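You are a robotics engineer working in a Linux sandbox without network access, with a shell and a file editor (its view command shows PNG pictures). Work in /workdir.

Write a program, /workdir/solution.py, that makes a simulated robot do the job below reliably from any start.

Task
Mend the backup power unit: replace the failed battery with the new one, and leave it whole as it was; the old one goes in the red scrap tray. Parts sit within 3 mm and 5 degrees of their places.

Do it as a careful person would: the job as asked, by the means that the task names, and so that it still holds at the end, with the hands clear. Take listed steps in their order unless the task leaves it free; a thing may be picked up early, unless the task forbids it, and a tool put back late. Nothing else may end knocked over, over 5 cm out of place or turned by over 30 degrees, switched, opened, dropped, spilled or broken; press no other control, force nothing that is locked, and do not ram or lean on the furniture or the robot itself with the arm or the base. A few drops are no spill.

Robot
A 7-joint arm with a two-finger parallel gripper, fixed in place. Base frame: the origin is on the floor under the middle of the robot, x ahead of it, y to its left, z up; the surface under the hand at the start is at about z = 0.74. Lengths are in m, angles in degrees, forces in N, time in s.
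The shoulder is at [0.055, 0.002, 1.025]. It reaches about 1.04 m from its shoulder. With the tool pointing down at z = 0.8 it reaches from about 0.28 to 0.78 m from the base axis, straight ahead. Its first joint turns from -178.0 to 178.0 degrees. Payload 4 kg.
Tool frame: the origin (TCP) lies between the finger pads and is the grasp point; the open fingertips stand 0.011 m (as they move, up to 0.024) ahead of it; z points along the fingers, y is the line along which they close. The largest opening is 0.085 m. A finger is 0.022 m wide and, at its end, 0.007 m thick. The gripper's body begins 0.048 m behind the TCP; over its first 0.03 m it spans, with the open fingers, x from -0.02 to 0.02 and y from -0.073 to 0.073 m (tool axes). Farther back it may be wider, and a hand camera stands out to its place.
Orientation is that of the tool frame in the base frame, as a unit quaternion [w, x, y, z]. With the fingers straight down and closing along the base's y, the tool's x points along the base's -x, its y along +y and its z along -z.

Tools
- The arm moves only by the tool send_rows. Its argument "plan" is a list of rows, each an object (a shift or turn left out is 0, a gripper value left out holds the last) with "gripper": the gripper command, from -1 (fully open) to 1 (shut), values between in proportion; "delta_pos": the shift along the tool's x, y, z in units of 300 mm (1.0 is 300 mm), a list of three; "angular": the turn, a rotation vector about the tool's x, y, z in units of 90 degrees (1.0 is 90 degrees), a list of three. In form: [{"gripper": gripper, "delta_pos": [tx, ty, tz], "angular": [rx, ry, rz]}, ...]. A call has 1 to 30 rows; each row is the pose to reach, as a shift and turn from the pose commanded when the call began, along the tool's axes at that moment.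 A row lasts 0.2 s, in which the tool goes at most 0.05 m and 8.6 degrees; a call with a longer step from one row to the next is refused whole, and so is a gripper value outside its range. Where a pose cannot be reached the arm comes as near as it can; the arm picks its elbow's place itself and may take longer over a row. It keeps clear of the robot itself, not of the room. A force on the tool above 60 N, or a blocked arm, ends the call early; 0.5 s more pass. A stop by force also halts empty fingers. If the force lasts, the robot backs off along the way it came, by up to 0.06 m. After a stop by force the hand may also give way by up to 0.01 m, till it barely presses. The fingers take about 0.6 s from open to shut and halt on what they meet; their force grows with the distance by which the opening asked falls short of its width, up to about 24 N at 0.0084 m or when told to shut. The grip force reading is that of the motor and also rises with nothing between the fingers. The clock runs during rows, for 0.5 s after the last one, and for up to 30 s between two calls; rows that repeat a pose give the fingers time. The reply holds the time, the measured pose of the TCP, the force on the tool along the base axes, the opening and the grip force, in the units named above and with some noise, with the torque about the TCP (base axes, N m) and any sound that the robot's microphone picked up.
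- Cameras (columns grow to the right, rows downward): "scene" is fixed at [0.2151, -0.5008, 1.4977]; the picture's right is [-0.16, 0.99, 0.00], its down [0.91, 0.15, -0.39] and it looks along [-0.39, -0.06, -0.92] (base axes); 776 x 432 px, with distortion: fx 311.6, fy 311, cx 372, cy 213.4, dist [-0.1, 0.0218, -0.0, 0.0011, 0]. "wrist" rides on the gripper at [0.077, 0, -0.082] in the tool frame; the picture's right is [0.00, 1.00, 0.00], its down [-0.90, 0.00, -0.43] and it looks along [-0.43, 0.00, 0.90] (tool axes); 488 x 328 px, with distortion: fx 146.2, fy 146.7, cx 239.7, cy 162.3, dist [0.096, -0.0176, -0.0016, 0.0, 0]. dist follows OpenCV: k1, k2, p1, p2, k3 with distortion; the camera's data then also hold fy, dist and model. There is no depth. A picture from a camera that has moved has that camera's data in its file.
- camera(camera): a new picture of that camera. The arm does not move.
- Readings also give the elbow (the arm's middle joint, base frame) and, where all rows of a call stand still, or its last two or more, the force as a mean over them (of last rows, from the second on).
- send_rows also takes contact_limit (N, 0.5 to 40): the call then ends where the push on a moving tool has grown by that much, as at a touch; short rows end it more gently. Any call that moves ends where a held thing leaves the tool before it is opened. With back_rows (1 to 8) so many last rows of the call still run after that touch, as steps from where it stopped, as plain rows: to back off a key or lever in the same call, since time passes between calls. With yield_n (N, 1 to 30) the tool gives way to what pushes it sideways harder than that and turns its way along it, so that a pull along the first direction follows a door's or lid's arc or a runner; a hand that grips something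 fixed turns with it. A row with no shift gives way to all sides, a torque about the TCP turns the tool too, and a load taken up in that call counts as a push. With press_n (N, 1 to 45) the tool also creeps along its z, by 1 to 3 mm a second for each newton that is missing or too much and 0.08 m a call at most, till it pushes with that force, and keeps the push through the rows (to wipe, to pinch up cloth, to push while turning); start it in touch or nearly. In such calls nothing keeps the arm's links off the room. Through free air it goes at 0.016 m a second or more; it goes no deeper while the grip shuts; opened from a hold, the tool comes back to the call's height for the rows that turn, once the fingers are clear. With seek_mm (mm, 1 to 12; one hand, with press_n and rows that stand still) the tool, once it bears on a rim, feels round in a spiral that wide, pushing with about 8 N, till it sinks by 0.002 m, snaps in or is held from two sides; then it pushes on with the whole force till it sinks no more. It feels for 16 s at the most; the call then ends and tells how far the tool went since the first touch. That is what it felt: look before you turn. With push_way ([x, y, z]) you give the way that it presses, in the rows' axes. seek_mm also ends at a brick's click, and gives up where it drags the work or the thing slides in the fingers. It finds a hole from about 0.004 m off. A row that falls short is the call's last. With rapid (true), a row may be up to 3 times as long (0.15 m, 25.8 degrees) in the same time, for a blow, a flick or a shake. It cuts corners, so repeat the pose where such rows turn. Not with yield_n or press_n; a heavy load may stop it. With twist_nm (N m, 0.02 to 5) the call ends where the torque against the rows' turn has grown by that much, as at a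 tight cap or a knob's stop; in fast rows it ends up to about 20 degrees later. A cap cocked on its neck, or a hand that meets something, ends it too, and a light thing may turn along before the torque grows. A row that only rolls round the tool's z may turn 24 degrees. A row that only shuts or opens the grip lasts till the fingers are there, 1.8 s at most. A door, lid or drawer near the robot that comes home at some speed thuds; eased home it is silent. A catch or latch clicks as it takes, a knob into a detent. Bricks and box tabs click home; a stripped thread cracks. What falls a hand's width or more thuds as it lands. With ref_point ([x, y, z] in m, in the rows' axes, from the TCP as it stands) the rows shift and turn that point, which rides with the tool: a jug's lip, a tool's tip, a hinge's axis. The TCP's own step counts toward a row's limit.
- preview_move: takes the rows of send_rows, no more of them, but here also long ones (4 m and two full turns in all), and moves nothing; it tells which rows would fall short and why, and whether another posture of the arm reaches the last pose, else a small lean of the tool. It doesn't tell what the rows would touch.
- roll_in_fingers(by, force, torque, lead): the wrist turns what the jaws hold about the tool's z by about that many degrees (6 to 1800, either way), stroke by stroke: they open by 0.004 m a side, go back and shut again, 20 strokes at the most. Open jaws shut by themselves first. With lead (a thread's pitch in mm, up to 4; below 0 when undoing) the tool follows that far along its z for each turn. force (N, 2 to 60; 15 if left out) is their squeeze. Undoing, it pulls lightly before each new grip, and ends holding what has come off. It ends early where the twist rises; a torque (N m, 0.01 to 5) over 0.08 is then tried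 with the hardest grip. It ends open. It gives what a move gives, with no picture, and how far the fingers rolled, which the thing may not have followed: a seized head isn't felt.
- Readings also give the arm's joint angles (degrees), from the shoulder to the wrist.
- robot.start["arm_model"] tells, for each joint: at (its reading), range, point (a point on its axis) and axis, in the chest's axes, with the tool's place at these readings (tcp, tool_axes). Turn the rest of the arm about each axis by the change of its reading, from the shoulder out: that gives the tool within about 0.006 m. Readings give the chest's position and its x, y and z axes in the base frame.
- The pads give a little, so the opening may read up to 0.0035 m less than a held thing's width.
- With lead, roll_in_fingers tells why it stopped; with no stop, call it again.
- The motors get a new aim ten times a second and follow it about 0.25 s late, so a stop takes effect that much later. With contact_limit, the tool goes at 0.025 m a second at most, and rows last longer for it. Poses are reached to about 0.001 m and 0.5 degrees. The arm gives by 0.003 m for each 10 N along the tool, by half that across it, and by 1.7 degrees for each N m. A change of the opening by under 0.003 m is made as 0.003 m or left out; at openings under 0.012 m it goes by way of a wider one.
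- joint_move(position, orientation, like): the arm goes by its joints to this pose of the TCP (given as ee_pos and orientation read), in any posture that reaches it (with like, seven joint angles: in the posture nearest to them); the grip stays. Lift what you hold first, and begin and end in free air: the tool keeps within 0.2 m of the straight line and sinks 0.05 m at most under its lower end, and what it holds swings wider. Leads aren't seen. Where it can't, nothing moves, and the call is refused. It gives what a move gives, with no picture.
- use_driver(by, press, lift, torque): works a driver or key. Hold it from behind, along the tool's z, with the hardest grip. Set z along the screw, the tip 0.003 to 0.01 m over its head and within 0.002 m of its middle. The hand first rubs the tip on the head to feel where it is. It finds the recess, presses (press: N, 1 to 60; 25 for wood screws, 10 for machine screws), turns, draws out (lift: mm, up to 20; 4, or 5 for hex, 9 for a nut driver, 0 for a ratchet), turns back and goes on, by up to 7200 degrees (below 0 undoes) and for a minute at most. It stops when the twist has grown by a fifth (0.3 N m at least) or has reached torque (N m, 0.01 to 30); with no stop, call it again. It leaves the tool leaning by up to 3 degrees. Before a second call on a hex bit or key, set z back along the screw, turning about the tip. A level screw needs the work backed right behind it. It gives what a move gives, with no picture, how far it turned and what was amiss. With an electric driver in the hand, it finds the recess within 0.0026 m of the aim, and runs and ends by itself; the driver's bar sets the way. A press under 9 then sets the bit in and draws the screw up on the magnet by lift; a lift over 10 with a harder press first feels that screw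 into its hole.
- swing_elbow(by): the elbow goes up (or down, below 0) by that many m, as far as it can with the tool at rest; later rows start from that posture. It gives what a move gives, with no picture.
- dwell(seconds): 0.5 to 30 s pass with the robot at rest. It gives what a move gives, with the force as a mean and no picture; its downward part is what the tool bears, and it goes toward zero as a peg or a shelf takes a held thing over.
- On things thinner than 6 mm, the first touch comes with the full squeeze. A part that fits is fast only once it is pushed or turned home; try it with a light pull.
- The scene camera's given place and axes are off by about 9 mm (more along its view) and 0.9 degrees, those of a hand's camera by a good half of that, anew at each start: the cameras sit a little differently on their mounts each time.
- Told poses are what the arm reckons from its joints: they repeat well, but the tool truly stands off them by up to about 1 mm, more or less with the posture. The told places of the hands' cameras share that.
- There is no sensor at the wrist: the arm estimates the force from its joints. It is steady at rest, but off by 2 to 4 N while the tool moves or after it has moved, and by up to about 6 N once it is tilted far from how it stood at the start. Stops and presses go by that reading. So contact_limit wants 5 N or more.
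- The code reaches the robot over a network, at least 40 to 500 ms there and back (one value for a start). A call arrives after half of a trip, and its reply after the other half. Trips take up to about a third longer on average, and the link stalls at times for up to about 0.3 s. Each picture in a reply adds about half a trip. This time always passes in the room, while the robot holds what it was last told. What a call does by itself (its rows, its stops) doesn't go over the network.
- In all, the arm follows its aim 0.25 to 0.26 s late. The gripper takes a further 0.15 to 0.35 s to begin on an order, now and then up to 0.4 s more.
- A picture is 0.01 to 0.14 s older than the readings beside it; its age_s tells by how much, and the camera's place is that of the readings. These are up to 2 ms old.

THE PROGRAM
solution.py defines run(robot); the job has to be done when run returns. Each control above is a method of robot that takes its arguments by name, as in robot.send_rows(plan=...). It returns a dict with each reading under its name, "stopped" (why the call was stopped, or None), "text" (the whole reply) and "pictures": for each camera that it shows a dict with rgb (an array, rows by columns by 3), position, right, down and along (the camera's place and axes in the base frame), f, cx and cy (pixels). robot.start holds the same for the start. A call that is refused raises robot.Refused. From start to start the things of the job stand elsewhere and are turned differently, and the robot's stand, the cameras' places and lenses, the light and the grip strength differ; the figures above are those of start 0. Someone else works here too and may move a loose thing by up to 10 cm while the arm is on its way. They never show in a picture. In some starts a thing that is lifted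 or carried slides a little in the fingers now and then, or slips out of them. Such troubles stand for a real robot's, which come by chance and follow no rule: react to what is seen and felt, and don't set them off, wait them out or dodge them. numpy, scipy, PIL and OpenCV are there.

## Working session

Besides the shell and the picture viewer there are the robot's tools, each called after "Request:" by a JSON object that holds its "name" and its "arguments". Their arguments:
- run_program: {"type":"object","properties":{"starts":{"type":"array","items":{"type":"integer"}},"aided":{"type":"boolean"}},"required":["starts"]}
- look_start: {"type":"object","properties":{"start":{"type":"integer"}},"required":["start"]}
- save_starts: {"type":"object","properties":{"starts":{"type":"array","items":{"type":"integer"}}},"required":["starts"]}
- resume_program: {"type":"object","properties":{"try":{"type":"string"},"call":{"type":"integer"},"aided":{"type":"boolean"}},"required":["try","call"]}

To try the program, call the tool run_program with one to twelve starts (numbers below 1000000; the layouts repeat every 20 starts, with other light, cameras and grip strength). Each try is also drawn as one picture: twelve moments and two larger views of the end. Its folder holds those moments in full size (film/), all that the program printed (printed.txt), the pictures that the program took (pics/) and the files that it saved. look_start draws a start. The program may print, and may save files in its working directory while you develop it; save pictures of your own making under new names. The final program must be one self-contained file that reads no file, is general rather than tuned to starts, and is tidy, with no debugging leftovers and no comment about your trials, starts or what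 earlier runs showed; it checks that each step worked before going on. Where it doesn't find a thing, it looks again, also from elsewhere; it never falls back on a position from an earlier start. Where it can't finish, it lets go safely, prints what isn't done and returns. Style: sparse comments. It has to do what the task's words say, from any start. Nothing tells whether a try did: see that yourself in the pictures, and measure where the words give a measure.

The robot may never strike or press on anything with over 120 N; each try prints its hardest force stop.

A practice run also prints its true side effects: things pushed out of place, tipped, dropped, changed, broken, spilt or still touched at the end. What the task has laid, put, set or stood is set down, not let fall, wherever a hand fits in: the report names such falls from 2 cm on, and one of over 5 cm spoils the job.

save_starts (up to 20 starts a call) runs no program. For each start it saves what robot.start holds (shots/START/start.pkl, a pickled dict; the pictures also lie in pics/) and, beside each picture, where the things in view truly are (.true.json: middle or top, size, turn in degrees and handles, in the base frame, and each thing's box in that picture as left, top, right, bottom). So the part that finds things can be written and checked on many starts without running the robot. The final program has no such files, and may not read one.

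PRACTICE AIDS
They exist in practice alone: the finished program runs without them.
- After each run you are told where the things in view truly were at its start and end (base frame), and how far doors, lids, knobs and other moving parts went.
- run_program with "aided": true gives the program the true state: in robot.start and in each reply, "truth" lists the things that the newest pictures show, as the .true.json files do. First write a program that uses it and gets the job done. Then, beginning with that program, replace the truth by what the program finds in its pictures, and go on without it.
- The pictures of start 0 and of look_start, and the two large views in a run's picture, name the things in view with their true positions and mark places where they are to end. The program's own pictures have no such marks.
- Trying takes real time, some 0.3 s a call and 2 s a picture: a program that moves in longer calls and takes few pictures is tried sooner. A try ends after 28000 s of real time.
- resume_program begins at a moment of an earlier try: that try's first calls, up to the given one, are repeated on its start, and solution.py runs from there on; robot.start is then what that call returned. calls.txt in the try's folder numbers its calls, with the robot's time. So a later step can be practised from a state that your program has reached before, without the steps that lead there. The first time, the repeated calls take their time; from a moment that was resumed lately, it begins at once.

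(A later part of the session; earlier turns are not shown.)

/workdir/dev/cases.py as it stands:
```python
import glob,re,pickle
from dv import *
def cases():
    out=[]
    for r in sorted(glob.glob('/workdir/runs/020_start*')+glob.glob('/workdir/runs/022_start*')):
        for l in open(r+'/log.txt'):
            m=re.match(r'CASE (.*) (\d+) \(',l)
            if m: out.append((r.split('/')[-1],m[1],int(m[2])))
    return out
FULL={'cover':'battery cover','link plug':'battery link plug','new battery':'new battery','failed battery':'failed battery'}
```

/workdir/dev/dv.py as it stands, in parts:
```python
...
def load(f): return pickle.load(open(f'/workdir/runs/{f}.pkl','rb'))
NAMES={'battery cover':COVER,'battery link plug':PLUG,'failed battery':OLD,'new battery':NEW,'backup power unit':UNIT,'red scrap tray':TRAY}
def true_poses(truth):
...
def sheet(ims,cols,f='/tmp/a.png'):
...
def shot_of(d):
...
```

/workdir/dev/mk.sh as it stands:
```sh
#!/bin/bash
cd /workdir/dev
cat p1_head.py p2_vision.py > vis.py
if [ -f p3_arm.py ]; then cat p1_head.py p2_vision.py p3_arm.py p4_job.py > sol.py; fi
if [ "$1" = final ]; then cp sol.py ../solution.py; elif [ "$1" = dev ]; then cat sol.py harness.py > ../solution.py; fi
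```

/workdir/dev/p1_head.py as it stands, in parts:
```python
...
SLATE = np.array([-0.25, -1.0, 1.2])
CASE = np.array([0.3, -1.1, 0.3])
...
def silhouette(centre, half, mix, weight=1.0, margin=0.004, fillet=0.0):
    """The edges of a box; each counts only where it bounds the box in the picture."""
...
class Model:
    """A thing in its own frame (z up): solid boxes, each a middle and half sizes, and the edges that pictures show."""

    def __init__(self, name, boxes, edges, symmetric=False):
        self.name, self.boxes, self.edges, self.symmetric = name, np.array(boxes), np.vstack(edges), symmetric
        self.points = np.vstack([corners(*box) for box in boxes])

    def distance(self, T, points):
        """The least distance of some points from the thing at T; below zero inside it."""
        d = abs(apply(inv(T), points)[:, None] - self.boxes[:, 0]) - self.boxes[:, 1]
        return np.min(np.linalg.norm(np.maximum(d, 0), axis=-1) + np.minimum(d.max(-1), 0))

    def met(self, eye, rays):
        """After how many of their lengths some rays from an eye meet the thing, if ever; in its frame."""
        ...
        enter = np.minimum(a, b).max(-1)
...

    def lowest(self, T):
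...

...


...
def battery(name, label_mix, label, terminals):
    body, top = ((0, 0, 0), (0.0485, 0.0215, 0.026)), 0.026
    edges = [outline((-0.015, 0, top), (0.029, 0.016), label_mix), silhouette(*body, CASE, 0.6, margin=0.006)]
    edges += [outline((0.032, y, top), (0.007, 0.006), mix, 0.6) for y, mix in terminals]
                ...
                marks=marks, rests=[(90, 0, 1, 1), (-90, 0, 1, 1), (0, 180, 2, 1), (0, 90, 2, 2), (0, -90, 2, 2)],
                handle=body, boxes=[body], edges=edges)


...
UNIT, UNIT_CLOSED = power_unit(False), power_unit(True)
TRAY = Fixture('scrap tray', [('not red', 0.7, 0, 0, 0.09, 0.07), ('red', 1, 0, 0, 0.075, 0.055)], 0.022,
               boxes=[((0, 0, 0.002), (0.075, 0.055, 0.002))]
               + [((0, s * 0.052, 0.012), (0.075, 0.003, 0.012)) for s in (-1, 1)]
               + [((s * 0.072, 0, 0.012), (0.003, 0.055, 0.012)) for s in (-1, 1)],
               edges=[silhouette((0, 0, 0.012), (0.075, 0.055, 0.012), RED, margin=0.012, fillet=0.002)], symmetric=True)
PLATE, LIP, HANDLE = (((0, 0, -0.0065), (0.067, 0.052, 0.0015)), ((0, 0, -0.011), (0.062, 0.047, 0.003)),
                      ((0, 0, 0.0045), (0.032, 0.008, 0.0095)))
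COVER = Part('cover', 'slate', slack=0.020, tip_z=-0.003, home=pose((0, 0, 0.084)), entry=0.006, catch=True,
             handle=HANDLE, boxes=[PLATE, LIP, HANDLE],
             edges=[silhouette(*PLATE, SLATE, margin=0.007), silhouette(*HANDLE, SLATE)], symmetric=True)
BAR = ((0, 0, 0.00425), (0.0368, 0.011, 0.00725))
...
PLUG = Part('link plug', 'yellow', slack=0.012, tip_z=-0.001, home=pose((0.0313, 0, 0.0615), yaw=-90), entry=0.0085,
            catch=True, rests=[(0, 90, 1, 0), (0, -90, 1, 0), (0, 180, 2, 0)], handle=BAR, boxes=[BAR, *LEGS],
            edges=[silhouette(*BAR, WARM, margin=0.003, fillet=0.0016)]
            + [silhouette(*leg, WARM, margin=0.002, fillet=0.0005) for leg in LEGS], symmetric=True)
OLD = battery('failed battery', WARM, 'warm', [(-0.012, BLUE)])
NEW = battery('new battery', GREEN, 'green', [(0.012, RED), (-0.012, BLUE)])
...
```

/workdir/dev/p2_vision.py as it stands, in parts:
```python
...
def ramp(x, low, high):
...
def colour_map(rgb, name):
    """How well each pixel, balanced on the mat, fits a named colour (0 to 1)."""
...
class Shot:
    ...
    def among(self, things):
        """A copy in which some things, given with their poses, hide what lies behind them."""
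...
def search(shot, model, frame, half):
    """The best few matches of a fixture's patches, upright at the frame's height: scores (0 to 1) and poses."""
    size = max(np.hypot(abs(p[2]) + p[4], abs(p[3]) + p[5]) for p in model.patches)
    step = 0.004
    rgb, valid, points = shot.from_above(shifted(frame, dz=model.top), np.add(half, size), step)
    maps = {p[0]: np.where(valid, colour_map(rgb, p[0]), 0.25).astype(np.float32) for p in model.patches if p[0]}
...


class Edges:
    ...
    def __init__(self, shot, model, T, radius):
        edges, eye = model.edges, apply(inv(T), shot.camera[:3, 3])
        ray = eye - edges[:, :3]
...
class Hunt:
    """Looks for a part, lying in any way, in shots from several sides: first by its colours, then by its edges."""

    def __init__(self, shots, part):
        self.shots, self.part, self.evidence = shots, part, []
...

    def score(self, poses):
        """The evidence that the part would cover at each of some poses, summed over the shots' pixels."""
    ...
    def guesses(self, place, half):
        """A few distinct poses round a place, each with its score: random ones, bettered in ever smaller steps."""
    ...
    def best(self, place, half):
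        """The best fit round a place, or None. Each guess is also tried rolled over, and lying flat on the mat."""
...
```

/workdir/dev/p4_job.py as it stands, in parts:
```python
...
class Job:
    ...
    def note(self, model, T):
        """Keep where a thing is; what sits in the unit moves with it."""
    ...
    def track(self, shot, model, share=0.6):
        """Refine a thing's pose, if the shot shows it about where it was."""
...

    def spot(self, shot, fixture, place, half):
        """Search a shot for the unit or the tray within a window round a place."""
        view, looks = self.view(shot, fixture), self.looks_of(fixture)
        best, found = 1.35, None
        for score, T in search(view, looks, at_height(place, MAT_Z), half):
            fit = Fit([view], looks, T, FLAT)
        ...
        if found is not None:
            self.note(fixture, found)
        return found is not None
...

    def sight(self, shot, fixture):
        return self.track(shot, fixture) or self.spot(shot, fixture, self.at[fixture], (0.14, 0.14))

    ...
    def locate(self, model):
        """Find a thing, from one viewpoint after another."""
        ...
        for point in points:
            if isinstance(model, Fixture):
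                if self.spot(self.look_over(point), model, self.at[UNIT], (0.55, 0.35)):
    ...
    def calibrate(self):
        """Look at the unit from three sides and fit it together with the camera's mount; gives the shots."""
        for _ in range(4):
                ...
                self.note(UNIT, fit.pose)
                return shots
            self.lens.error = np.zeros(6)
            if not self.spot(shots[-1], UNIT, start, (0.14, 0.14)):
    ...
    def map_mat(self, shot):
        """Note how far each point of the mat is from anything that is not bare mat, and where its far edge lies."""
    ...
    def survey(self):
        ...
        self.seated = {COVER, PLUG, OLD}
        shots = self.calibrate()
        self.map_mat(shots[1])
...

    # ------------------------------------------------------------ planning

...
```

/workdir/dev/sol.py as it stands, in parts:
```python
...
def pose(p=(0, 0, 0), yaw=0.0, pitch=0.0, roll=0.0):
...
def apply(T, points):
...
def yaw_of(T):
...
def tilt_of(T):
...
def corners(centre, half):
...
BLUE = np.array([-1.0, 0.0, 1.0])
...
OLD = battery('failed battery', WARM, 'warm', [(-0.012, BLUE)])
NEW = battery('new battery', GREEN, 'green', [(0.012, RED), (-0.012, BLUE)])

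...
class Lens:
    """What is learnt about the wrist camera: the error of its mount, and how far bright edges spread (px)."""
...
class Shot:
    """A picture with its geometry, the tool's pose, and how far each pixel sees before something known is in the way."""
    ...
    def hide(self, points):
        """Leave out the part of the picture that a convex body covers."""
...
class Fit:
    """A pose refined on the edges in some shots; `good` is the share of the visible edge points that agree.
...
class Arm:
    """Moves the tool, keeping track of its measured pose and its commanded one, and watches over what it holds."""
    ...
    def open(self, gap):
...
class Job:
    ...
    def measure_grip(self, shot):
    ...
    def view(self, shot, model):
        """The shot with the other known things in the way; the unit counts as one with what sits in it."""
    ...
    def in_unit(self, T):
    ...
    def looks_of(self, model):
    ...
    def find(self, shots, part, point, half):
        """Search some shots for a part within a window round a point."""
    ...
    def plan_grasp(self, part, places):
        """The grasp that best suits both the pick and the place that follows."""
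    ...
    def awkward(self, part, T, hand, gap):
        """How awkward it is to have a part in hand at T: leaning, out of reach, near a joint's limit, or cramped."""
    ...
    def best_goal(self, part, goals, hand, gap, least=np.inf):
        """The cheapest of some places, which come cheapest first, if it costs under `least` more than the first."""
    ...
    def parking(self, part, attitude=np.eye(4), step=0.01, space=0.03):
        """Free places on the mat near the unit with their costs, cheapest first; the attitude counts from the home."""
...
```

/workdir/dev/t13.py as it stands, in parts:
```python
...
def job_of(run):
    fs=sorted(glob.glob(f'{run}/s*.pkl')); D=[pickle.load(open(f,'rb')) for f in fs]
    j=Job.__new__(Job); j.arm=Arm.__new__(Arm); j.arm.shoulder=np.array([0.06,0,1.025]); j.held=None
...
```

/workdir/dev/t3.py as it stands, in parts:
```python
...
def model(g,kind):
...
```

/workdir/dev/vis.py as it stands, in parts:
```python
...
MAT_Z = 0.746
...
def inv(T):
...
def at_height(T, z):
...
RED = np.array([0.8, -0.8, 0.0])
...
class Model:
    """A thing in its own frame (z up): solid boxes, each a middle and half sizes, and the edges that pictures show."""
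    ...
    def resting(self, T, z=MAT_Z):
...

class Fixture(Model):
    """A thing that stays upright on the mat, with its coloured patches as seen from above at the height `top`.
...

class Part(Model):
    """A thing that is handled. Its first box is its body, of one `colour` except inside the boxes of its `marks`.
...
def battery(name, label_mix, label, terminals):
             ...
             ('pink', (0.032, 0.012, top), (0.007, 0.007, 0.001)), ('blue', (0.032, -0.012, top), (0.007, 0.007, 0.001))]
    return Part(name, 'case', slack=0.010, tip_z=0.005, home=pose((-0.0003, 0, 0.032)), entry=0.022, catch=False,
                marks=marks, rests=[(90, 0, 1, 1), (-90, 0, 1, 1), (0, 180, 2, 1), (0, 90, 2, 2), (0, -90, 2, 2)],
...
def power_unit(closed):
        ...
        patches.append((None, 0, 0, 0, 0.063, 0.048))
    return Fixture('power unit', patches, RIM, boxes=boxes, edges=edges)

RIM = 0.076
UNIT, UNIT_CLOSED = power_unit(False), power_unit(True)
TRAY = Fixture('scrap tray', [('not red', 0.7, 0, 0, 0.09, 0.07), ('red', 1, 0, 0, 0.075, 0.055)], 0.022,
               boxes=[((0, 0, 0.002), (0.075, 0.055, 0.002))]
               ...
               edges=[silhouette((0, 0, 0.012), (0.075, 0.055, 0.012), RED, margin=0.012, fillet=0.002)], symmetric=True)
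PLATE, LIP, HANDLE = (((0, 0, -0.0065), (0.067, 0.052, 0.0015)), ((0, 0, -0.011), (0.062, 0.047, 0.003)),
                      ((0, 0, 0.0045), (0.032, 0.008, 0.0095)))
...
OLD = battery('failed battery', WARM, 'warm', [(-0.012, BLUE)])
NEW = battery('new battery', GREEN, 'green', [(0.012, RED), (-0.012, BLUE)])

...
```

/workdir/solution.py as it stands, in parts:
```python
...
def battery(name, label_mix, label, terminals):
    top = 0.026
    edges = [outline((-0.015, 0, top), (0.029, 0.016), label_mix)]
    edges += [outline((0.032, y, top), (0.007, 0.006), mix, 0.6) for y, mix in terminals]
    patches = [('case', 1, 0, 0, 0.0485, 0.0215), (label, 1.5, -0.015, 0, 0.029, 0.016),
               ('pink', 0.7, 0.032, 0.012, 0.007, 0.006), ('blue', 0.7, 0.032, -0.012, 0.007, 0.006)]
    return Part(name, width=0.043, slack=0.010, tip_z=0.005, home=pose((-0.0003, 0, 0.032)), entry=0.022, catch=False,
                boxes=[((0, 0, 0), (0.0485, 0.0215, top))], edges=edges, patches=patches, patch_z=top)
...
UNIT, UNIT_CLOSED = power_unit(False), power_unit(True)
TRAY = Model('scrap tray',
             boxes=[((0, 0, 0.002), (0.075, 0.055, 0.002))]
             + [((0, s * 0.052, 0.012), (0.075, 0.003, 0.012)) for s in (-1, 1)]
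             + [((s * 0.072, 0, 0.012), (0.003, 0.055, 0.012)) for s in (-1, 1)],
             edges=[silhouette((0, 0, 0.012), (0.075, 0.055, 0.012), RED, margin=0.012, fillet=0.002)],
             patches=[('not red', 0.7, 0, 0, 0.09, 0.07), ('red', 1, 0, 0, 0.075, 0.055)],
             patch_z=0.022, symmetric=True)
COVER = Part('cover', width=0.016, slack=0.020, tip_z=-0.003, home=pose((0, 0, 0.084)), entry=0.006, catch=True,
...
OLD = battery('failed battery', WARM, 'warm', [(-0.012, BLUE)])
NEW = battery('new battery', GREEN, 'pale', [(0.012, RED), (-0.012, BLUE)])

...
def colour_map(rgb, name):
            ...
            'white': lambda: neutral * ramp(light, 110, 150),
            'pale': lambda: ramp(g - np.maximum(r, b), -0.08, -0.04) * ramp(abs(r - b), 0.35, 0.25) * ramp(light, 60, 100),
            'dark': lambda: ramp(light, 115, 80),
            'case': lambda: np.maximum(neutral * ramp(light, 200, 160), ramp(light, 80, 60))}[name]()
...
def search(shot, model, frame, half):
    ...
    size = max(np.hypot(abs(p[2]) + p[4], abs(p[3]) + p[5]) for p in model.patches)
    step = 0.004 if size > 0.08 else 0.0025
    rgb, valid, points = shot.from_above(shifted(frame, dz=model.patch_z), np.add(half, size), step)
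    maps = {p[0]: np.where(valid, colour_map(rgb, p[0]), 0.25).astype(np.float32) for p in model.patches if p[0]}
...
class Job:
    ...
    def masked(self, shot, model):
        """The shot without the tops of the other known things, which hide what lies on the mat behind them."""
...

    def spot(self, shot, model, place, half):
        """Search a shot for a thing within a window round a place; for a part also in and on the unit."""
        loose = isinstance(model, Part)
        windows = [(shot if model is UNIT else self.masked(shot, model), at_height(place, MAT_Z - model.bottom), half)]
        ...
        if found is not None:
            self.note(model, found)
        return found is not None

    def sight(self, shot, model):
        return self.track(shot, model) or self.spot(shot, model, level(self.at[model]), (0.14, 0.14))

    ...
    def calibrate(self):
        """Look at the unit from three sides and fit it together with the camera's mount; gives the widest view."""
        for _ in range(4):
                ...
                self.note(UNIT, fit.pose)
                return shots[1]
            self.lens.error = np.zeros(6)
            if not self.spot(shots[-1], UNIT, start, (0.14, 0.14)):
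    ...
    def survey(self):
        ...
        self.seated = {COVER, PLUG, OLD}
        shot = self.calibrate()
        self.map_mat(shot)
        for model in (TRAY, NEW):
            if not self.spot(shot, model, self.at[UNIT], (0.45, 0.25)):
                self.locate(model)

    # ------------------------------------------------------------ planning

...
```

```bash
cd /workdir/dev; cp sol.v4 old4.py; cat > t24.py <<'E'
import sol as N, old4 as O, pickle,glob,numpy as np,collections,sys
TN={'cover':'battery cover','link plug':'battery link plug','new battery':'new battery','failed battery':'failed battery','power unit':'backup power unit','scrap tray':'red scrap tray'}
def mk(M,d):
    ms={m.name:m for m in (M.UNIT,M.TRAY,M.COVER,M.PLUG,M.OLD,M.NEW)}
    j=M.Job.__new__(M.Job); j.lens=M.Lens(); j.lens.error,j.lens.spread=d['lens']; j.at={ms[n]:T for n,T in d['at'].items()}
    j.seated={ms[n] for n in d['seated']}; j.held=ms.get(d['held']); j.grip=d['grip']
    return j,M.Shot(d['pictures']['wrist'],j.lens,d['gap']),ms
def err(name,T,t):
    c=T[:3,3] if name!='power unit' else N.apply(T,(0.0386,0,0.038))
    e=(c-t['centre'])*1000; dy=(N.yaw_of(T)-t['yaw']+45)%90-45
    return np.hypot(*e[:2]),abs(e[2]) if name!='scrap tray' else 0,abs(dy)
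R=collections.defaultdict(list)
for r in sorted(glob.glob('/workdir/runs/017_start*')):
    L=open(r+'/log.txt').read().split('\n')
    for i,l in enumerate(L):
        if ' shot ' not in l: continue
        n=int(l.split(' shot ')[1].split()[0]); d=pickle.load(open(f'{r}/s{n:03d}.pkl','rb'))
        tr={t['name']:t for t in d['truth'] or [] if 'centre' in t}
        todo=[]
        for k in L[i+1:]:
            if k.startswith('  #') : break
            if k.strip().startswith('track') and ' True ' in k: todo.append(k.split('track ')[1].split(' True')[0])
        if not todo and not d['held']: continue
        res=[]
        for M in (O,N):
            j,s,ms=mk(M,d); out={}
            if j.held:
                if M is N: v=j.view(s,j.held)
                else: v=s
                g=M.Fit([v],j.held,s.tool@j.grip,M.IN_JAWS,axes=s.tool).good
                j.measure_grip(v)
                if TN[d['held']] in tr: out['grip '+d['held']+(' in unit' if j.in_unit(s.tool@j.grip) and (s.tool@j.grip)[2,3]<0.83 else '')]=(g,*err(d['held'],s.tool@j.grip,tr[TN[d['held']]]))
                for box in j.held.boxes: s.hide(M.apply(s.tool@j.grip,M.corners(*box)))
            for name in todo:
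                m=ms[name]; T=j.at[m]
                if TN[name] not in tr or err(name,T,tr[TN[name]])[0]>8 or tr[TN[name]]['tilt']>20: continue
                v=j.view(s,m) if M is N else (s if j.in_unit(T) else j.masked(s,m))
                f=M.Fit([v],j.looks_of(m),T,M.FLAT)
                out[name+(' in unit' if m is not M.UNIT and j.in_unit(T) else ' in tray' if m is M.OLD else '')]=(f.good,*err(name,f.pose,tr[TN[name]]))
            res.append(out)
        for k in res[0]:
            if k in res[1]: R[k].append(res[0][k]+res[1][k])
for k,v in sorted(R.items()):
    v=np.array(v)
    print('%-28s n%3d'%(k,len(v)),' || '.join('good %.2f %.2f xy %.1f %.1f z %.1f %.1f yaw %.1f %.1f'%(np.median(v[:,o]),v[:,o].min(),*[f(v[:,o+c]) for c in (1,2,3) for f in (np.median,np.max)]) for o in (0,4)))
E
time python t24.py
```

```text
cover                        n 38 good 1.00 0.68 xy 0.8 1.9 z 0.0 0.0 yaw 0.4 1.2 || good 1.00 0.68 xy 0.8 1.9 z 0.0 0.0 yaw 0.4 1.2
cover in unit                n 14 good 1.00 0.64 xy 0.9 3.3 z 0.3 0.5 yaw 0.3 0.7 || good 1.00 0.64 xy 0.9 3.3 z 0.3 0.5 yaw 0.3 0.7
failed battery in tray       n 12 good 1.00 0.96 xy 0.7 1.7 z 0.0 0.0 yaw 0.2 1.0 || good 0.60 0.57 xy 0.7 1.7 z 0.0 0.0 yaw 0.2 1.0
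failed battery in unit       n 12 good 1.00 1.00 xy 0.7 1.4 z 0.0 0.0 yaw 0.2 0.7 || good 0.68 0.65 xy 0.7 1.4 z 0.0 0.0 yaw 0.2 0.7
grip cover                   n 47 good 1.00 0.48 xy 0.9 1.7 z 0.3 1.6 yaw 0.2 0.9 || good 1.00 0.48 xy 0.9 1.7 z 0.3 1.6 yaw 0.2 0.9
grip failed battery          n 14 good 1.00 1.00 xy 0.7 1.9 z 0.3 1.2 yaw 0.2 0.9 || good 0.73 0.51 xy 0.7 1.9 z 0.3 1.2 yaw 0.2 0.9
grip link plug               n 33 good 0.92 0.74 xy 0.9 2.1 z 0.3 1.2 yaw 0.1 0.9 || good 0.92 0.74 xy 0.9 2.1 z 0.3 1.2 yaw 0.1 0.9
grip link plug in unit       n 12 good 0.87 0.72 xy 1.3 2.3 z 0.3 0.8 yaw 0.1 0.6 || good 0.87 0.72 xy 1.3 2.3 z 0.3 0.8 yaw 0.1 0.6
grip new battery             n 12 good 1.00 1.00 xy 0.9 1.6 z 0.4 0.8 yaw 0.3 0.9 || good 0.95 0.78 xy 0.9 1.6 z 0.4 0.8 yaw 0.3 0.9
grip new battery in unit     n 25 good 1.00 1.00 xy 0.9 1.5 z 0.3 0.8 yaw 0.2 1.0 || good 0.77 0.74 xy 0.9 1.5 z 0.3 0.8 yaw 0.2 1.0
link plug                    n 43 good 0.93 0.53 xy 1.1 4.8 z 0.5 13.5 yaw 0.5 1.7 || good 0.93 0.53 xy 1.1 4.8 z 0.5 13.5 yaw 0.5 1.7
link plug in unit            n 12 good 0.91 0.78 xy 1.0 1.7 z 0.1 0.8 yaw 0.3 1.0 || good 0.96 0.82 xy 1.1 1.7 z 0.1 0.8 yaw 0.3 1.0
new battery                  n 26 good 1.00 0.89 xy 0.7 1.4 z 0.0 0.0 yaw 0.2 1.0 || good 0.98 0.89 xy 0.7 1.3 z 0.0 0.0 yaw 0.2 1.0
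new battery in unit          n 14 good 1.00 1.00 xy 1.0 1.3 z 0.2 0.6 yaw 0.2 1.0 || good 0.75 0.68 xy 1.0 1.3 z 0.2 0.6 yaw 0.2 1.0
power unit                   n169 good 0.99 0.60 xy 0.7 2.0 z 0.0 0.0 yaw 0.2 0.7 || good 0.99 0.60 xy 0.7 2.0 z 0.0 0.0 yaw 0.2 0.7
scrap tray                   n 24 good 1.00 0.74 xy 0.8 2.9 z 0.0 0.0 yaw 0.2 0.7 || good 1.00 0.74 xy 0.8 2.9 z 0.0 0.0 yaw 0.2 0.7
real	1m3.598s
user	1m2.636s
sys	0m1.648s
```

```bash
cd /workdir/dev; python - <<'E'
s=open('p1_head.py').read()
s=s.replace('''    """A thing in its own frame (z up): solid boxes, each a middle and half sizes, and the edges that pictures show."""

    def __init__(self, name, boxes, edges, symmetric=False):
        self.name, self.boxes, self.edges, self.symmetric = name, np.array(boxes), np.vstack(edges), symmetric
''','''    """A thing in its own frame (z up): solid boxes, each a middle and half sizes, and the edges that pictures show.

    The `tipped` edges are looked for only where it does not stand upright.
    """

    def __init__(self, name, boxes, edges, tipped=(), symmetric=False):
        self.name, self.boxes, self.symmetric = name, np.array(boxes), symmetric
        self.edges, self.all_edges = np.vstack(edges), np.vstack([*edges, *tipped])
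''')
s=s.replace("label_mix), silhouette(*body, CASE, 0.6, margin=0.006)]","label_mix)]").replace("handle=body, boxes=[body], edges=edges)","handle=body, boxes=[body], edges=edges, tipped=[silhouette(*body, CASE, 0.6, margin=0.006)])")
s=s.replace("edges=[silhouette(*PLATE, SLATE, margin=0.007), silhouette(*HANDLE, SLATE)], symmetric=True)","edges=[silhouette(*PLATE, SLATE, margin=0.007)], tipped=[silhouette(*HANDLE, SLATE)], symmetric=True)")
open('p1_head.py','w').write(s)
s=open('p2_vision.py').read()
s=s.replace("edges, eye = model.edges, apply","edges, eye = model.edges if T[2, 2] > 0.9 else model.all_edges, apply")
open('p2_vision.py','w').write(s)
E
./mk.sh; cat > t25.py <<'E'
# NEW from the three calibration shots, all logged runs
from cases import *
import sys
runs=[r for r in sorted(glob.glob('/workdir/runs/0[12]*_start*')) if r.split('/')[-1]>='011' and glob.glob(r+'/s004.pkl')][int(sys.argv[1])::2]
E=[]
for r in runs:
    D=[pickle.load(open(f,'rb')) for f in sorted(glob.glob(r+'/s0[01]*.pkl'))]
    k=[i for i,d in enumerate(D) if np.any(d['lens'][0])]
    if not k: continue
    k=k[0]; L=Lens(); L.error,L.spread=D[k]['lens']; at={m:D[k]['at'][m.name] for m in (UNIT,TRAY,COVER,PLUG,OLD) if m.name in D[k]['at']}
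    t=[t for d in D[k-3:k] for t in d['truth'] or [] if t['name']=='new battery' and 'centre' in t]
    if not t: continue
    shots=[Shot(d['pictures']['wrist'],L,d['gap']).among(at) for d in D[k-3:k]]
    t0=time.time(); f=Hunt(shots,NEW).best(at[UNIT][:3,3],0.35)
    if f is None: print(r[-12:],'NONE'); continue
    e=err(f.pose,true_poses(t[-1:])['new battery']); E.append(np.r_[abs(e),f.good,time.time()-t0])
    if max(abs(e))>2.5 or f.good<0.8: print(r[-12:],e,f.good)
print(len(E),np.median(E,0),np.max(E,0),np.min(E,0))
E
export OMP_NUM_THREADS=1; (python t25.py 0 > /tmp/o0 &  python t25.py 1 > /tmp/o1; wait); cat /tmp/o0 /tmp/o1
```

```text
s/011_start0 NONE
/011_start14 NONE
s/011_start4 NONE
/012_start10 NONE
/012_start13 NONE
/012_start16 NONE
/012_start23 NONE
s/012_start7 NONE
/013_start12 NONE
s/013_start5 NONE
/014_start16 NONE
s/015_start2 NONE
/016_start11 NONE
/016_start19 NONE
/017_start20 NONE
/017_start22 NONE
/017_start25 NONE
/017_start27 NONE
/017_start29 NONE
/017_start31 NONE
s/018_start0 NONE
s/018_start2 NONE
s/018_start4 NONE
s/018_start6 NONE
s/018_start8 NONE
/019_start10 NONE
/019_start12 NONE
/019_start14 NONE
/019_start16 NONE
s/020_start0 NONE
/020_start11 NONE
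/020_start13 NONE
s/020_start2 NONE
s/020_start5 NONE
s/020_start7 NONE
1 [0.37 0.04 0.09 0.56 0.63 0.98 2.51] [0.37 0.04 0.09 0.56 0.63 0.98 2.51] [0.37 0.04 0.09 0.56 0.63 0.98 2.51]
/011_start12 NONE
s/011_start2 NONE
s/011_start8 NONE
/012_start11 NONE
/012_start15 NONE
/012_start17 NONE
/012_start19 NONE
s/012_start5 NONE
s/012_start9 NONE
s/013_start2 NONE
s/013_start9 NONE
s/014_start2 NONE
s/015_start3 NONE
/016_start16 NONE
/017_start21 NONE
/017_start24 NONE
/017_start26 NONE
/017_start28 NONE
/017_start30 NONE
/017_start32 NONE
s/018_start1 NONE
s/018_start5 NONE
s/018_start7 NONE
s/018_start9 NONE
/019_start11 NONE
/019_start13 NONE
/019_start15 NONE
/019_start17 NONE
/020_start10 NONE
/020_start12 NONE
/020_start15 NONE
s/020_start3 NONE
s/020_start6 NONE
s/020_start9 NONE
2 [1.1  1.24 0.56 0.41 1.01 0.99 2.82] [1.21 1.25 0.62 0.44 1.07 1.   3.28] [0.99 1.24 0.49 0.37 0.94 0.98 2.36]
```

```bash
cd /workdir/dev; cat > t26.py <<'E'
from cases import *
for r in ['/workdir/runs/017_start20','/workdir/runs/017_start21','/workdir/runs/017_start22']:
    D=[pickle.load(open(f,'rb')) for f in sorted(glob.glob(r+'/s0[01]*.pkl'))]
    k=[i for i,d in enumerate(D) if np.any(d['lens'][0])][0]
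    L=Lens(); L.error,L.spread=D[k]['lens']; at={m:D[k]['at'][m.name] for m in (UNIT,TRAY,COVER,PLUG,OLD) if m.name in D[k]['at']}
    t=[t for d in D[k-3:k] for t in d['truth'] or [] if t['name']=='new battery' and 'centre' in t]
    G=true_poses(t[-1:])['new battery']
    shots=[Shot(d['pictures']['wrist'],L,d['gap']).among(at) for d in D[k-3:k]]
    h=Hunt(shots,NEW); print(h.score(G[None]),apply(inv(at[UNIT]),G[:3,3]),[(int(s),apply(inv(at[UNIT]),T[:3,3])) for s,T in h.guesses(at[UNIT][:3,3],0.35)])
ims=[]
for s,e in zip(shots,h.evidence):
    ims+= [np.clip(s.rgb,0,255).astype(np.uint8)]
for s,e in zip(shots,h.evidence):
    ims+= [(np.clip(e[...,[0,1,0]]*(s.depth>0)[...,None],0,1)*255).astype(np.uint8)]
sheet([cv2.resize(i,None,fx=0.8,fy=0.8) for i in ims],3)
E
python t26.py
```

```text
[826.29] [-0.11  0.08  0.03] [(1348, array([ 0.02, -0.09,  0.03])), (1275, array([ 0.04, -0.09,  0.04])), (1257, array([ 0.01, -0.09,  0.04]))]
[629.09] [-0.19 -0.02  0.03] [(1442, array([ 0.02, -0.08,  0.03])), (1336, array([ 0.04, -0.08,  0.03])), (1106, array([ 0.06, -0.09,  0.02]))]
[209.09] [-0.2   0.1   0.03] [(1131, array([ 0.02, -0.06,  0.05])), (1119, array([ 0.02, -0.08,  0.04])), (1048, array([ 0.04, -0.08,  0.03]))]
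```

View /tmp/a.png

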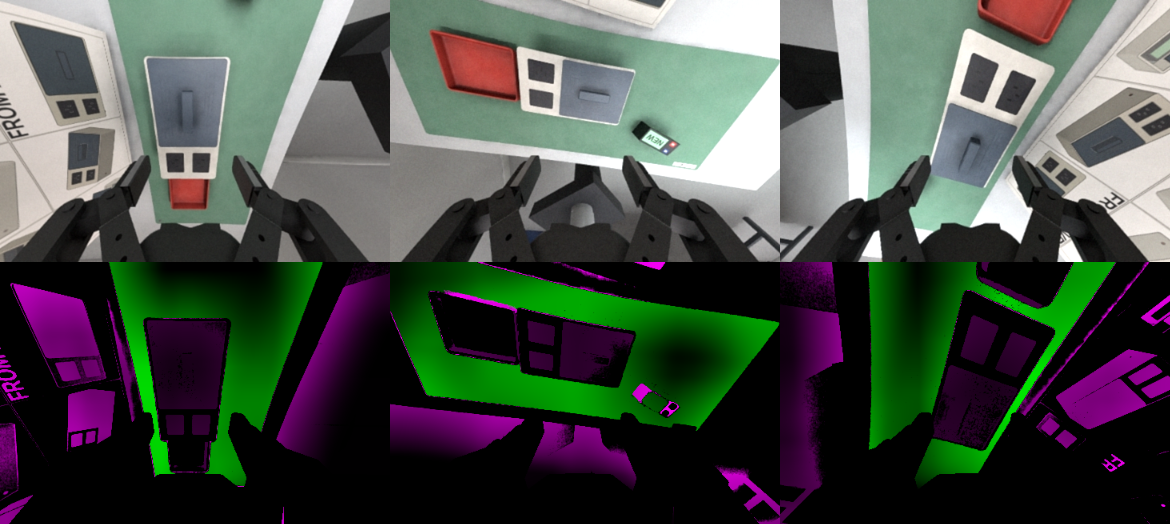

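```bash
cd /workdir/dev; python - <<'E'
s=open('p1_head.py').read()
a=s.index("class Fixture("); b=s.index("class Part(")
s=s[:a]+s[b:]
s=s.replace('''    The `tipped` edges are looked for only where it does not stand upright.
    """

    def __init__(self, name, boxes, edges, tipped=(), symmetric=False):
        self.name, self.boxes, self.symmetric = name, np.array(boxes), symmetric
''','''    The `tipped` edges are looked for only where it does not stand upright. `patches` are what is seen from above at
    the height `top`, each as (colour, weight, x, y, half x, half y); later ones cover earlier ones.
    """

    def __init__(self, name, boxes, edges, tipped=(), patches=(), top=0.0, symmetric=False):
        self.name, self.boxes, self.patches, self.top, self.symmetric = name, np.array(boxes), patches, top, symmetric
''')
s=s.replace("Fixture('power unit', patches, RIM, boxes=boxes, edges=edges)","Model('power unit', boxes, edges, patches=patches, top=RIM)")
a=s.index("TRAY = Fixture("); b=s.index("PLATE, LIP, HANDLE =")
s=s[:a]+'''TRAY = Model('scrap tray',
             boxes=[((0, 0, 0.002), (0.075, 0.055, 0.002))]
             + [((0, s * 0.052, 0.012), (0.075, 0.003, 0.012)) for s in (-1, 1)]
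             + [((s * 0.072, 0, 0.012), (0.003, 0.055, 0.012)) for s in (-1, 1)],
             edges=[silhouette((0, 0, 0.012), (0.075, 0.055, 0.012), RED, margin=0.012, fillet=0.002)],
             patches=[('not red', 0.7, 0, 0, 0.09, 0.07), ('red', 1, 0, 0, 0.075, 0.055)], top=0.022, symmetric=True)
'''+s[b:]
s=s.replace('''    return Part(name, 'case', slack''','''    patches = [('case', 1, 0, 0, 0.0485, 0.0215), (label, 1.5, -0.015, 0, 0.029, 0.016),
               ('pink', 0.7, 0.032, 0.012, 0.007, 0.006), ('blue', 0.7, 0.032, -0.012, 0.007, 0.006)]
    return Part(name, 'case', slack''').replace("margin=0.006)])\n\n\ndef power_unit","margin=0.006)],\n                patches=patches, top=top)\n\n\ndef power_unit")
s=s.replace("GREEN, 'green', [","GREEN, 'pale', [")
open('p1_head.py','w').write(s)

s=open('p2_vision.py').read()
s=s.replace("""            'dark':""","""            'pale': lambda: ramp(g - np.maximum(r, b), -0.08, -0.04) * ramp(abs(r - b), 0.35, 0.25) * ramp(light, 60, 100),
            'dark':""")
s=s.replace("    step = 0.004\n","    step = 0.004 if size > 0.08 else 0.0025\n").replace("a fixture's patches","a model's patches")
a=s.index("    def __init__(self, shots, part):"); b=s.index("    def score(self")
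s=s[:a]+'''    # How much a colour tells against the room, the bare mat, and a known thing.
    GAIN = {'case': (0.15, 1, 0.25), 'pale': (0, 0, 0)}

    def __init__(self, shots, part):
        self.shots, self.part, self.evidence = shots, part, []
        gain = np.array([self.GAIN.get(colour, (0.4, 1, 1)) for colour in part.colours]).T
        for shot in shots:
            ground = np.zeros(shot.depth.shape, np.uint8)
            mat = cv2.findNonZero(cv2.erode((colour_map(cv2.blur(shot.rgb, (5, 5)), 'green') > 0.5).astype(np.uint8), np.ones((15, 15))))
            if mat is not None:
                cv2.fillConvexPoly(ground, cv2.convexHull(mat), 1)
            ground[np.isfinite(shot.depth)] = 2
            match = np.stack([colour_map(shot.rgb, colour) for colour in part.colours], -1)
            self.evidence.append((match * gain[ground] - 0.6 * (1 - match)).astype(np.float32))

'''+s[b:]
open('p2_vision.py','w').write(s)
s=open('p4_job.py').read()
s=s.replace('''    def spot(self, shot, fixture, place, half):
        """Search a shot for the unit or the tray within a window round a place."""
        view, looks = self.view(shot, fixture), self.looks_of(fixture)''','''    def spot(self, shot, model, place, half):
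        """Search a shot for a thing that stands upright on the mat, within a window round a place."""
        view, looks = self.view(shot, model), self.looks_of(model)''').replace("search(view, looks, at_height(place, MAT_Z), half)","search(view, looks, model.resting(place), half)").replace("self.note(fixture, found)","self.note(model, found)")
s=s.replace("def sight(self, shot, fixture):\n        return self.track(shot, fixture) or self.spot(shot, fixture, self.at[fixture], (0.14, 0.14))","def sight(self, shot, model):\n        return self.track(shot, model) or self.spot(shot, model, self.at[model], (0.14, 0.14))")
s=s.replace("if isinstance(model, Fixture):","if not isinstance(model, Part):")
a=s.index("        shots = self.calibrate()"); b=s.index("    # ------------------------------------------------------------ planning")
s=s[:a]+'''        shot = self.calibrate()
        self.map_mat(shot)
        for model in (TRAY, NEW):
            if not self.spot(shot, model, self.at[UNIT], (0.45, 0.25)):
                self.locate(model)

'''+s[b:]
s=s.replace("; gives the shots.","; gives the widest view.").replace("                return shots\n","                return shots[1]\n")
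open('p4_job.py','w').write(s)
E
./mk.sh; grep -n "pale\|'case'" vis.py | cut -c1-160
```

```text
214:    patches = [('case', 1, 0, 0, 0.0485, 0.0215), (label, 1.5, -0.015, 0, 0.029, 0.016),
216:    return Part(name, 'case', slack=0.010, tip_z=0.005, home=pose((-0.0003, 0, 0.032)), entry=0.022, catch=False,
265:NEW = battery('new battery', GREEN, 'pale', [(0.012, RED), (-0.012, BLUE)])
327:            'pale': lambda: ramp(g - np.maximum(r, b), -0.08, -0.04) * ramp(abs(r - b), 0.35, 0.25) * ramp(light, 60, 100),
329:            'case': lambda: np.maximum(neutral * ramp(light, 180, 140), ramp(light, 70, 50))}[name]()
550:    GAIN = {'case': (0.15, 1, 0.25), 'pale': (0, 0, 0)}
```

```bash
cd /workdir/dev; python - <<'E'
s=open('p1_head.py').read()
s=s.replace("GREEN, 'pale', [(0.012, RED), (-0.012, BLUE)])","GREEN, 'green', [(0.012, RED), (-0.012, BLUE)])")
s=s.replace("(label, 1.5, -0.015, 0, 0.029, 0.016),","('pale' if label == 'green' else label, 1.5, -0.015, 0, 0.029, 0.016),")
open('p1_head.py','w').write(s)
s=open('p2_vision.py').read()
s=s.replace("'pale': (0, 0, 0)}","'green': (0, 0, 1)}")
open('p2_vision.py','w').write(s)
E
./mk.sh; cat > t25.py <<'E'
# NEW and TRAY from the wide calibration shot, all logged runs
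from sol import *
from dv import true_poses,err
import sys,glob,pickle,time
np.set_printoptions(precision=2,suppress=True,linewidth=200)
runs=[r for r in sorted(glob.glob('/workdir/runs/0[12]*_start*')) if r.split('/')[-1]>='011' and glob.glob(r+'/s004.pkl')][int(sys.argv[1])::2]
E=[]
for r in runs:
    D=[pickle.load(open(f,'rb')) for f in sorted(glob.glob(r+'/s0[01]*.pkl'))]
    k=[i for i,d in enumerate(D) if np.any(d['lens'][0])]
    if not k: continue
    k=k[0]; L=Lens(); L.error,L.spread=D[k]['lens']
    j=Job.__new__(Job); j.held=None; j.seated={COVER,PLUG,OLD}; j.at={m:D[k]['at'][m.name] for m in (UNIT,COVER,PLUG,OLD)}
    G=true_poses([t for d in D[k-3:k] for t in d['truth'] or []])
    shot=Shot(D[k-2]['pictures']['wrist'],L,D[k-2]['gap'])
    for m,n in ((TRAY,'tray'),(NEW,'new battery')):
        if not j.spot(shot,m,j.at[UNIT],(0.45,0.25)): print(r[-12:],n,'NONE'); continue
        if n in G:
            e=err(j.at[m],G[n],m.symmetric); E.append(abs(e))
            if max(abs(e))>4: print(r[-12:],n,e)
print(len(E),np.median(E,0),np.max(E,0))
E
cat > t23.py <<'E'
from cases import *
import sys
def case(run,name,n,views):
    part=NAMES[FULL[name]]; ds=[load(f'{run}/s{n+k:03d}') for k in views]
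    at={m:ds[0]['at'][m.name] for m in (UNIT,TRAY,COVER,PLUG,OLD,NEW) if m.name in ds[0]['at']}
    t=[t for d in ds for t in d['truth'] if t['name']==FULL[name] and 'centre' in t][0]
    return part,[shot_of(d).among({m:T for m,T in at.items() if m is not part}) for d in ds],at,t
if __name__=='__main__':
  for c in sorted(cases(),key=lambda c:c[1]):
    part,shots,at,t=case(*c,eval(sys.argv[1])); t1=time.time()
    h=Hunt(shots,part); f=h.best(at[part][:3,3],0.25)
    print(c[0][9:].ljust(2),c[1][:5],'T%3d'%t['tilt'],f and 'g%.2f d%4.1f t%3.0f'%(f.good,np.linalg.norm(f.pose[:3,3]-t['centre'])*1000,tilt_of(f.pose)),end=' | ')
E
export OMP_NUM_THREADS=1; (python t25.py 0 > /tmp/o0 &  python t25.py 1 > /tmp/o1; wait); cat /tmp/o0 /tmp/o1; python t23.py "(0,1,3,4)"
```

```text
/013_start12 new battery [-1.32  4.01 -0.   -0.88  0.  ]
/019_start12 new battery [-1.49  4.59 -0.   -0.94  0.  ]
72 [0.97 0.62 0.   0.26 0.  ] [3.12 4.59 0.   1.08 0.  ]
/020_start12 new battery [-1.24  4.29 -0.   -0.79  0.  ]
72 [1.04 0.95 0.   0.34 0.  ] [3.41 4.29 0.   1.15 0.  ]
0  cover T 69 g0.72 d 0.8 t 69 | 10 cover T 53 g0.99 d 1.5 t 53 | 13 cover T 63 g0.78 d 2.7 t 63 | 15 cover T 67 g0.75 d 0.8 t 67 | 2  cover T 44 g1.00 d 1.5 t 44 | 9  cover T 55 g0.97 d 0.8 t 55 | 0  link  T  1 g0.88 d 0.7 t  3 | 10 link  T 90 g0.85 d 1.9 t 92 | 11 link  T 16 g0.89 d 0.3 t 16 | 12 link  T 16 g0.89 d 2.2 t 12 | 13 link  T 90 g0.86 d 2.6 t 93 | 15 link  T  0 g0.83 d 2.1 t 12 | 2  link  T 90 g0.86 d 0.7 t 91 | 3  link  T179 g0.86 d 1.6 t180 | 5  link  T 86 g0.96 d 0.5 t 87 | 6  link  T  0 g0.88 d 1.3 t  3 | 7  link  T 90 g0.88 d 0.5 t 92 | 9  link  T  0 g0.83 d 1.2 t  1 | 0  new b T 90 g0.94 d 0.7 t 90 | 11 new b T 90 g0.86 d 1.0 t 90 | 13 new b T180 g0.89 d 1.6 t180 | 3  new b T 90 g0.94 d 2.0 t 90 | 5  new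 b T180 g0.95 d 1.2 t180 | 6  new b T 90 g0.72 d 0.6 t 90 | 7  new b T180 g0.99 d 1.4 t180 | 9  new b T 90 g0.89 d 1.0 t 90 | 
```

```bash
cd /workdir/dev; cat > t27.py <<'E'
from sol import *
import pickle,glob,time,sys,re
np.set_printoptions(precision=2,suppress=True,linewidth=200)
M={m.name:m for m in (UNIT,TRAY,COVER,PLUG,OLD,NEW)}
def job_of(run):
    D=[pickle.load(open(f,'rb')) for f in sorted(glob.glob(f'{run}/s*.pkl'))]
    j=Job.__new__(Job); j.arm=Arm.__new__(Arm); j.arm.shoulder=np.array([0.06,0,1.025]); j.held=None; j.misses=[]
    k=[i for i,d in enumerate(D) if np.any(d['lens'][0])][0]
    j.lens=Lens(); j.lens.error,j.lens.spread=D[k]['lens']
    j.at={M[n]:T for n,T in D[k]['at'].items() if n not in('scrap tray','new battery')}; j.seated={COVER,PLUG,OLD}
    j.map_mat(Shot(D[k-2]['pictures']['wrist'],j.lens))
    return j,D
def load_state(j,d): j.at={M[n]:T for n,T in d['at'].items()}; j.seated={M[n] for n in d['seated']}
def rel(j,T): return '(%.0f,%.0f)'%tuple(apply(inv(j.at[UNIT]),T[:3,3])[:2]*1000)
def follow(j,part,places):
    seq=rel(j,j.at[part])+'t%.0f'%tilt_of(j.at[part]); worst=0
    for step in range(6):
        t=time.time()
        try: g=j.plan_grasp(part,places)
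        except Trouble: return seq+' NOWAY',99
        t=time.time()-t
        c=j.awkward(part,j.at[part],g.hand,g.gap); lean=180-tilt_of(j.at[part]@g.hand)
        goal=j.best_goal(part,g.places(part),g.hand,g.gap)[1]; c2=j.awkward(part,goal,g.hand,g.gap); worst=max(worst,c,c2)
        seq+=' [w%.0f L%.0f/%.0f c%.1f/%.1f %.0fs]'%(g.width*1000,lean,180-tilt_of(goal@g.hand),c,c2,t)
        if g.places==places: return seq,worst
        j.at[part]=goal; seq+=rel(j,goal)+'t%.0f'%tilt_of(goal)
    return seq+' LOOP',99
if __name__=='__main__':
    import cases
    for run,name,n in sorted(cases.cases(),key=lambda c:c[1])[int(sys.argv[1])::2]:
        j,D=job_of('/workdir/runs/'+run); part=M[name]; load_state(j,D[n-1]); j.seated.discard(part)
        if part is PLUG and tilt_of(j.at[COVER])>10: j.at[COVER]=j.parking(COVER)[0][1]
        if part is NEW: j.seated=set(); j.at={m:T for m,T in j.at.items() if m in (UNIT,TRAY,NEW)}; j.at[COVER]=j.at[UNIT]@pose((0,.135,.014)); 
        shots=[Shot(D[n-1+k]['pictures']['wrist'],j.lens,D[n-1+k]['gap']) for k in (0,1,3,4)]
        if not j.find(shots,part,j.at[part][:3,3],0.25): print(run,name,'not found'); continue
        print(run[9:],name[:5],follow(j,part,j.home_place if part is NEW else j.parking)[0],flush=True)
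E
export OMP_NUM_THREADS=1; (python t27.py 0 > /tmp/o0 2>&1 &  python t27.py 1 > /tmp/o1 2>&1; wait); cat /tmp/o0 /tmp/o1 | sort -k2,2
```

```text
0 cover (-21,84)t69 [w64 L15/54 c8.0/1.4 2s](-300,5)t0 [w16 L6/6 c0.0/0.0 0s]
10 cover (-9,96)t53 [w64 L15/38 c0.7/3.8 1s](350,125)t0 [w16 L0/0 c0.0/0.0 0s]
13 cover (15,86)t63 [w64 L15/48 c1.7/1.1 1s](-300,85)t0 [w16 L0/0 c0.0/0.0 0s]
15 cover (-16,79)t67 [w64 L15/52 c1.3/5.4 2s](-300,85)t0 [w16 L6/6 c0.0/0.0 0s]
2 cover (-6,100)t44 [w64 L5/39 c0.0/0.3 0s](-300,-35)t0 [w16 L0/0 c0.0/0.0 0s]
9 cover (15,95)t55 [w64 L15/40 c3.4/0.4 1s](300,125)t0 [w16 L0/0 c0.0/0.0 0s]
0 link  (21,7)t2 [w22 L2/0 c0.0/0.0 0s]
10 link  (24,1)t92 [w14 L2/0 c0.2/0.2 5s](-269,125)t90 [w74 L55/35 c1.7/0.4 5s](281,165)t0 [w22 L0/0 c0.0/0.0 0s]
11 link  (14,16)t16 [w22 L16/0 c0.0/0.0 0s]
12 link  (49,-1)t12 [w74 L0/12 c5.5/0.0 4s](231,165)t0 [w22 L0/0 c0.0/0.0 1s]
13 link  (3,9)t93 [w14 L3/0 c0.2/0.2 4s](231,125)t90 [w74 L35/55 c0.4/1.6 6s](231,125)t0 [w22 L0/0 c0.0/0.0 0s]
15 link  (31,8)t12 [w22 L12/0 c0.2/0.0 1s]
2 link  (21,7)t91 [w74 L45/46 c4.4/0.7 5s](331,165)t0 [w22 L0/0 c0.0/0.0 0s]
3 link  (5,5)t180 [w22 L0/0 c0.3/0.3 6s](381,165)t180 [w74 L45/45 c0.9/0.9 5s](381,165)t90 [w74 L35/55 c0.4/1.6 5s](381,165)t0 [w22 L0/0 c0.0/0.0 1s]
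5 link  (21,15)t87 [w74 L47/42 c1.0/0.6 4s](231,165)t0 [w22 L0/0 c0.0/0.0 0s]
6 link  (31,1)t3 [w22 L3/0 c0.2/0.0 1s]
7 link  (1,5)t92 [w14 L2/0 c0.2/0.2 6s](-269,125)t90 [w74 L35/55 c0.4/1.9 5s](331,165)t0 [w22 L0/0 c0.0/0.0 1s]
9 link  (27,11)t1 [w22 L1/0 c0.0/0.0 1s]
0 new b (-151,-6)t90 [w43 L45/45 c0.6/0.7 3s](-250,5)t0 [w43 L0/0 c0.0/0.2 0s]
020_start3 new battery not found
11 new b (-143,32)t90 [w43 L45/45 c0.6/0.7 2s](-250,85)t0 [w43 L0/0 c0.0/0.2 0s]
13 new b (-201,22)t180 [w43 L45/45 c0.7/0.6 3s](-250,45)t90 [w43 L45/45 c0.6/0.7 3s](-250,5)t0 [w43 L0/0 c0.0/0.2 0s]
5 new b (-209,-20)t180 [w43 L45/45 c0.7/0.6 3s](-200,-35)t90 [w43 L45/45 c0.6/0.7 2s](-250,-35)t0 [w43 L0/0 c0.0/0.2 0s]
6 new b (-123,-19)t90 [w43 L45/45 c0.6/0.7 3s](-250,85)t0 [w43 L0/0 c0.0/0.2 0s]
7 new b (-202,19)t180 [w43 L45/45 c0.7/0.6 3s](-250,45)t90 [w43 L45/45 c0.6/0.7 2s](-250,125)t0 [w43 L0/0 c0.0/0.2 0s]
9 new b (-146,-13)t90 [w43 L45/45 c0.6/0.7 2s](-250,-35)t0 [w43 L0/0 c0.0/0.2 0s]
```

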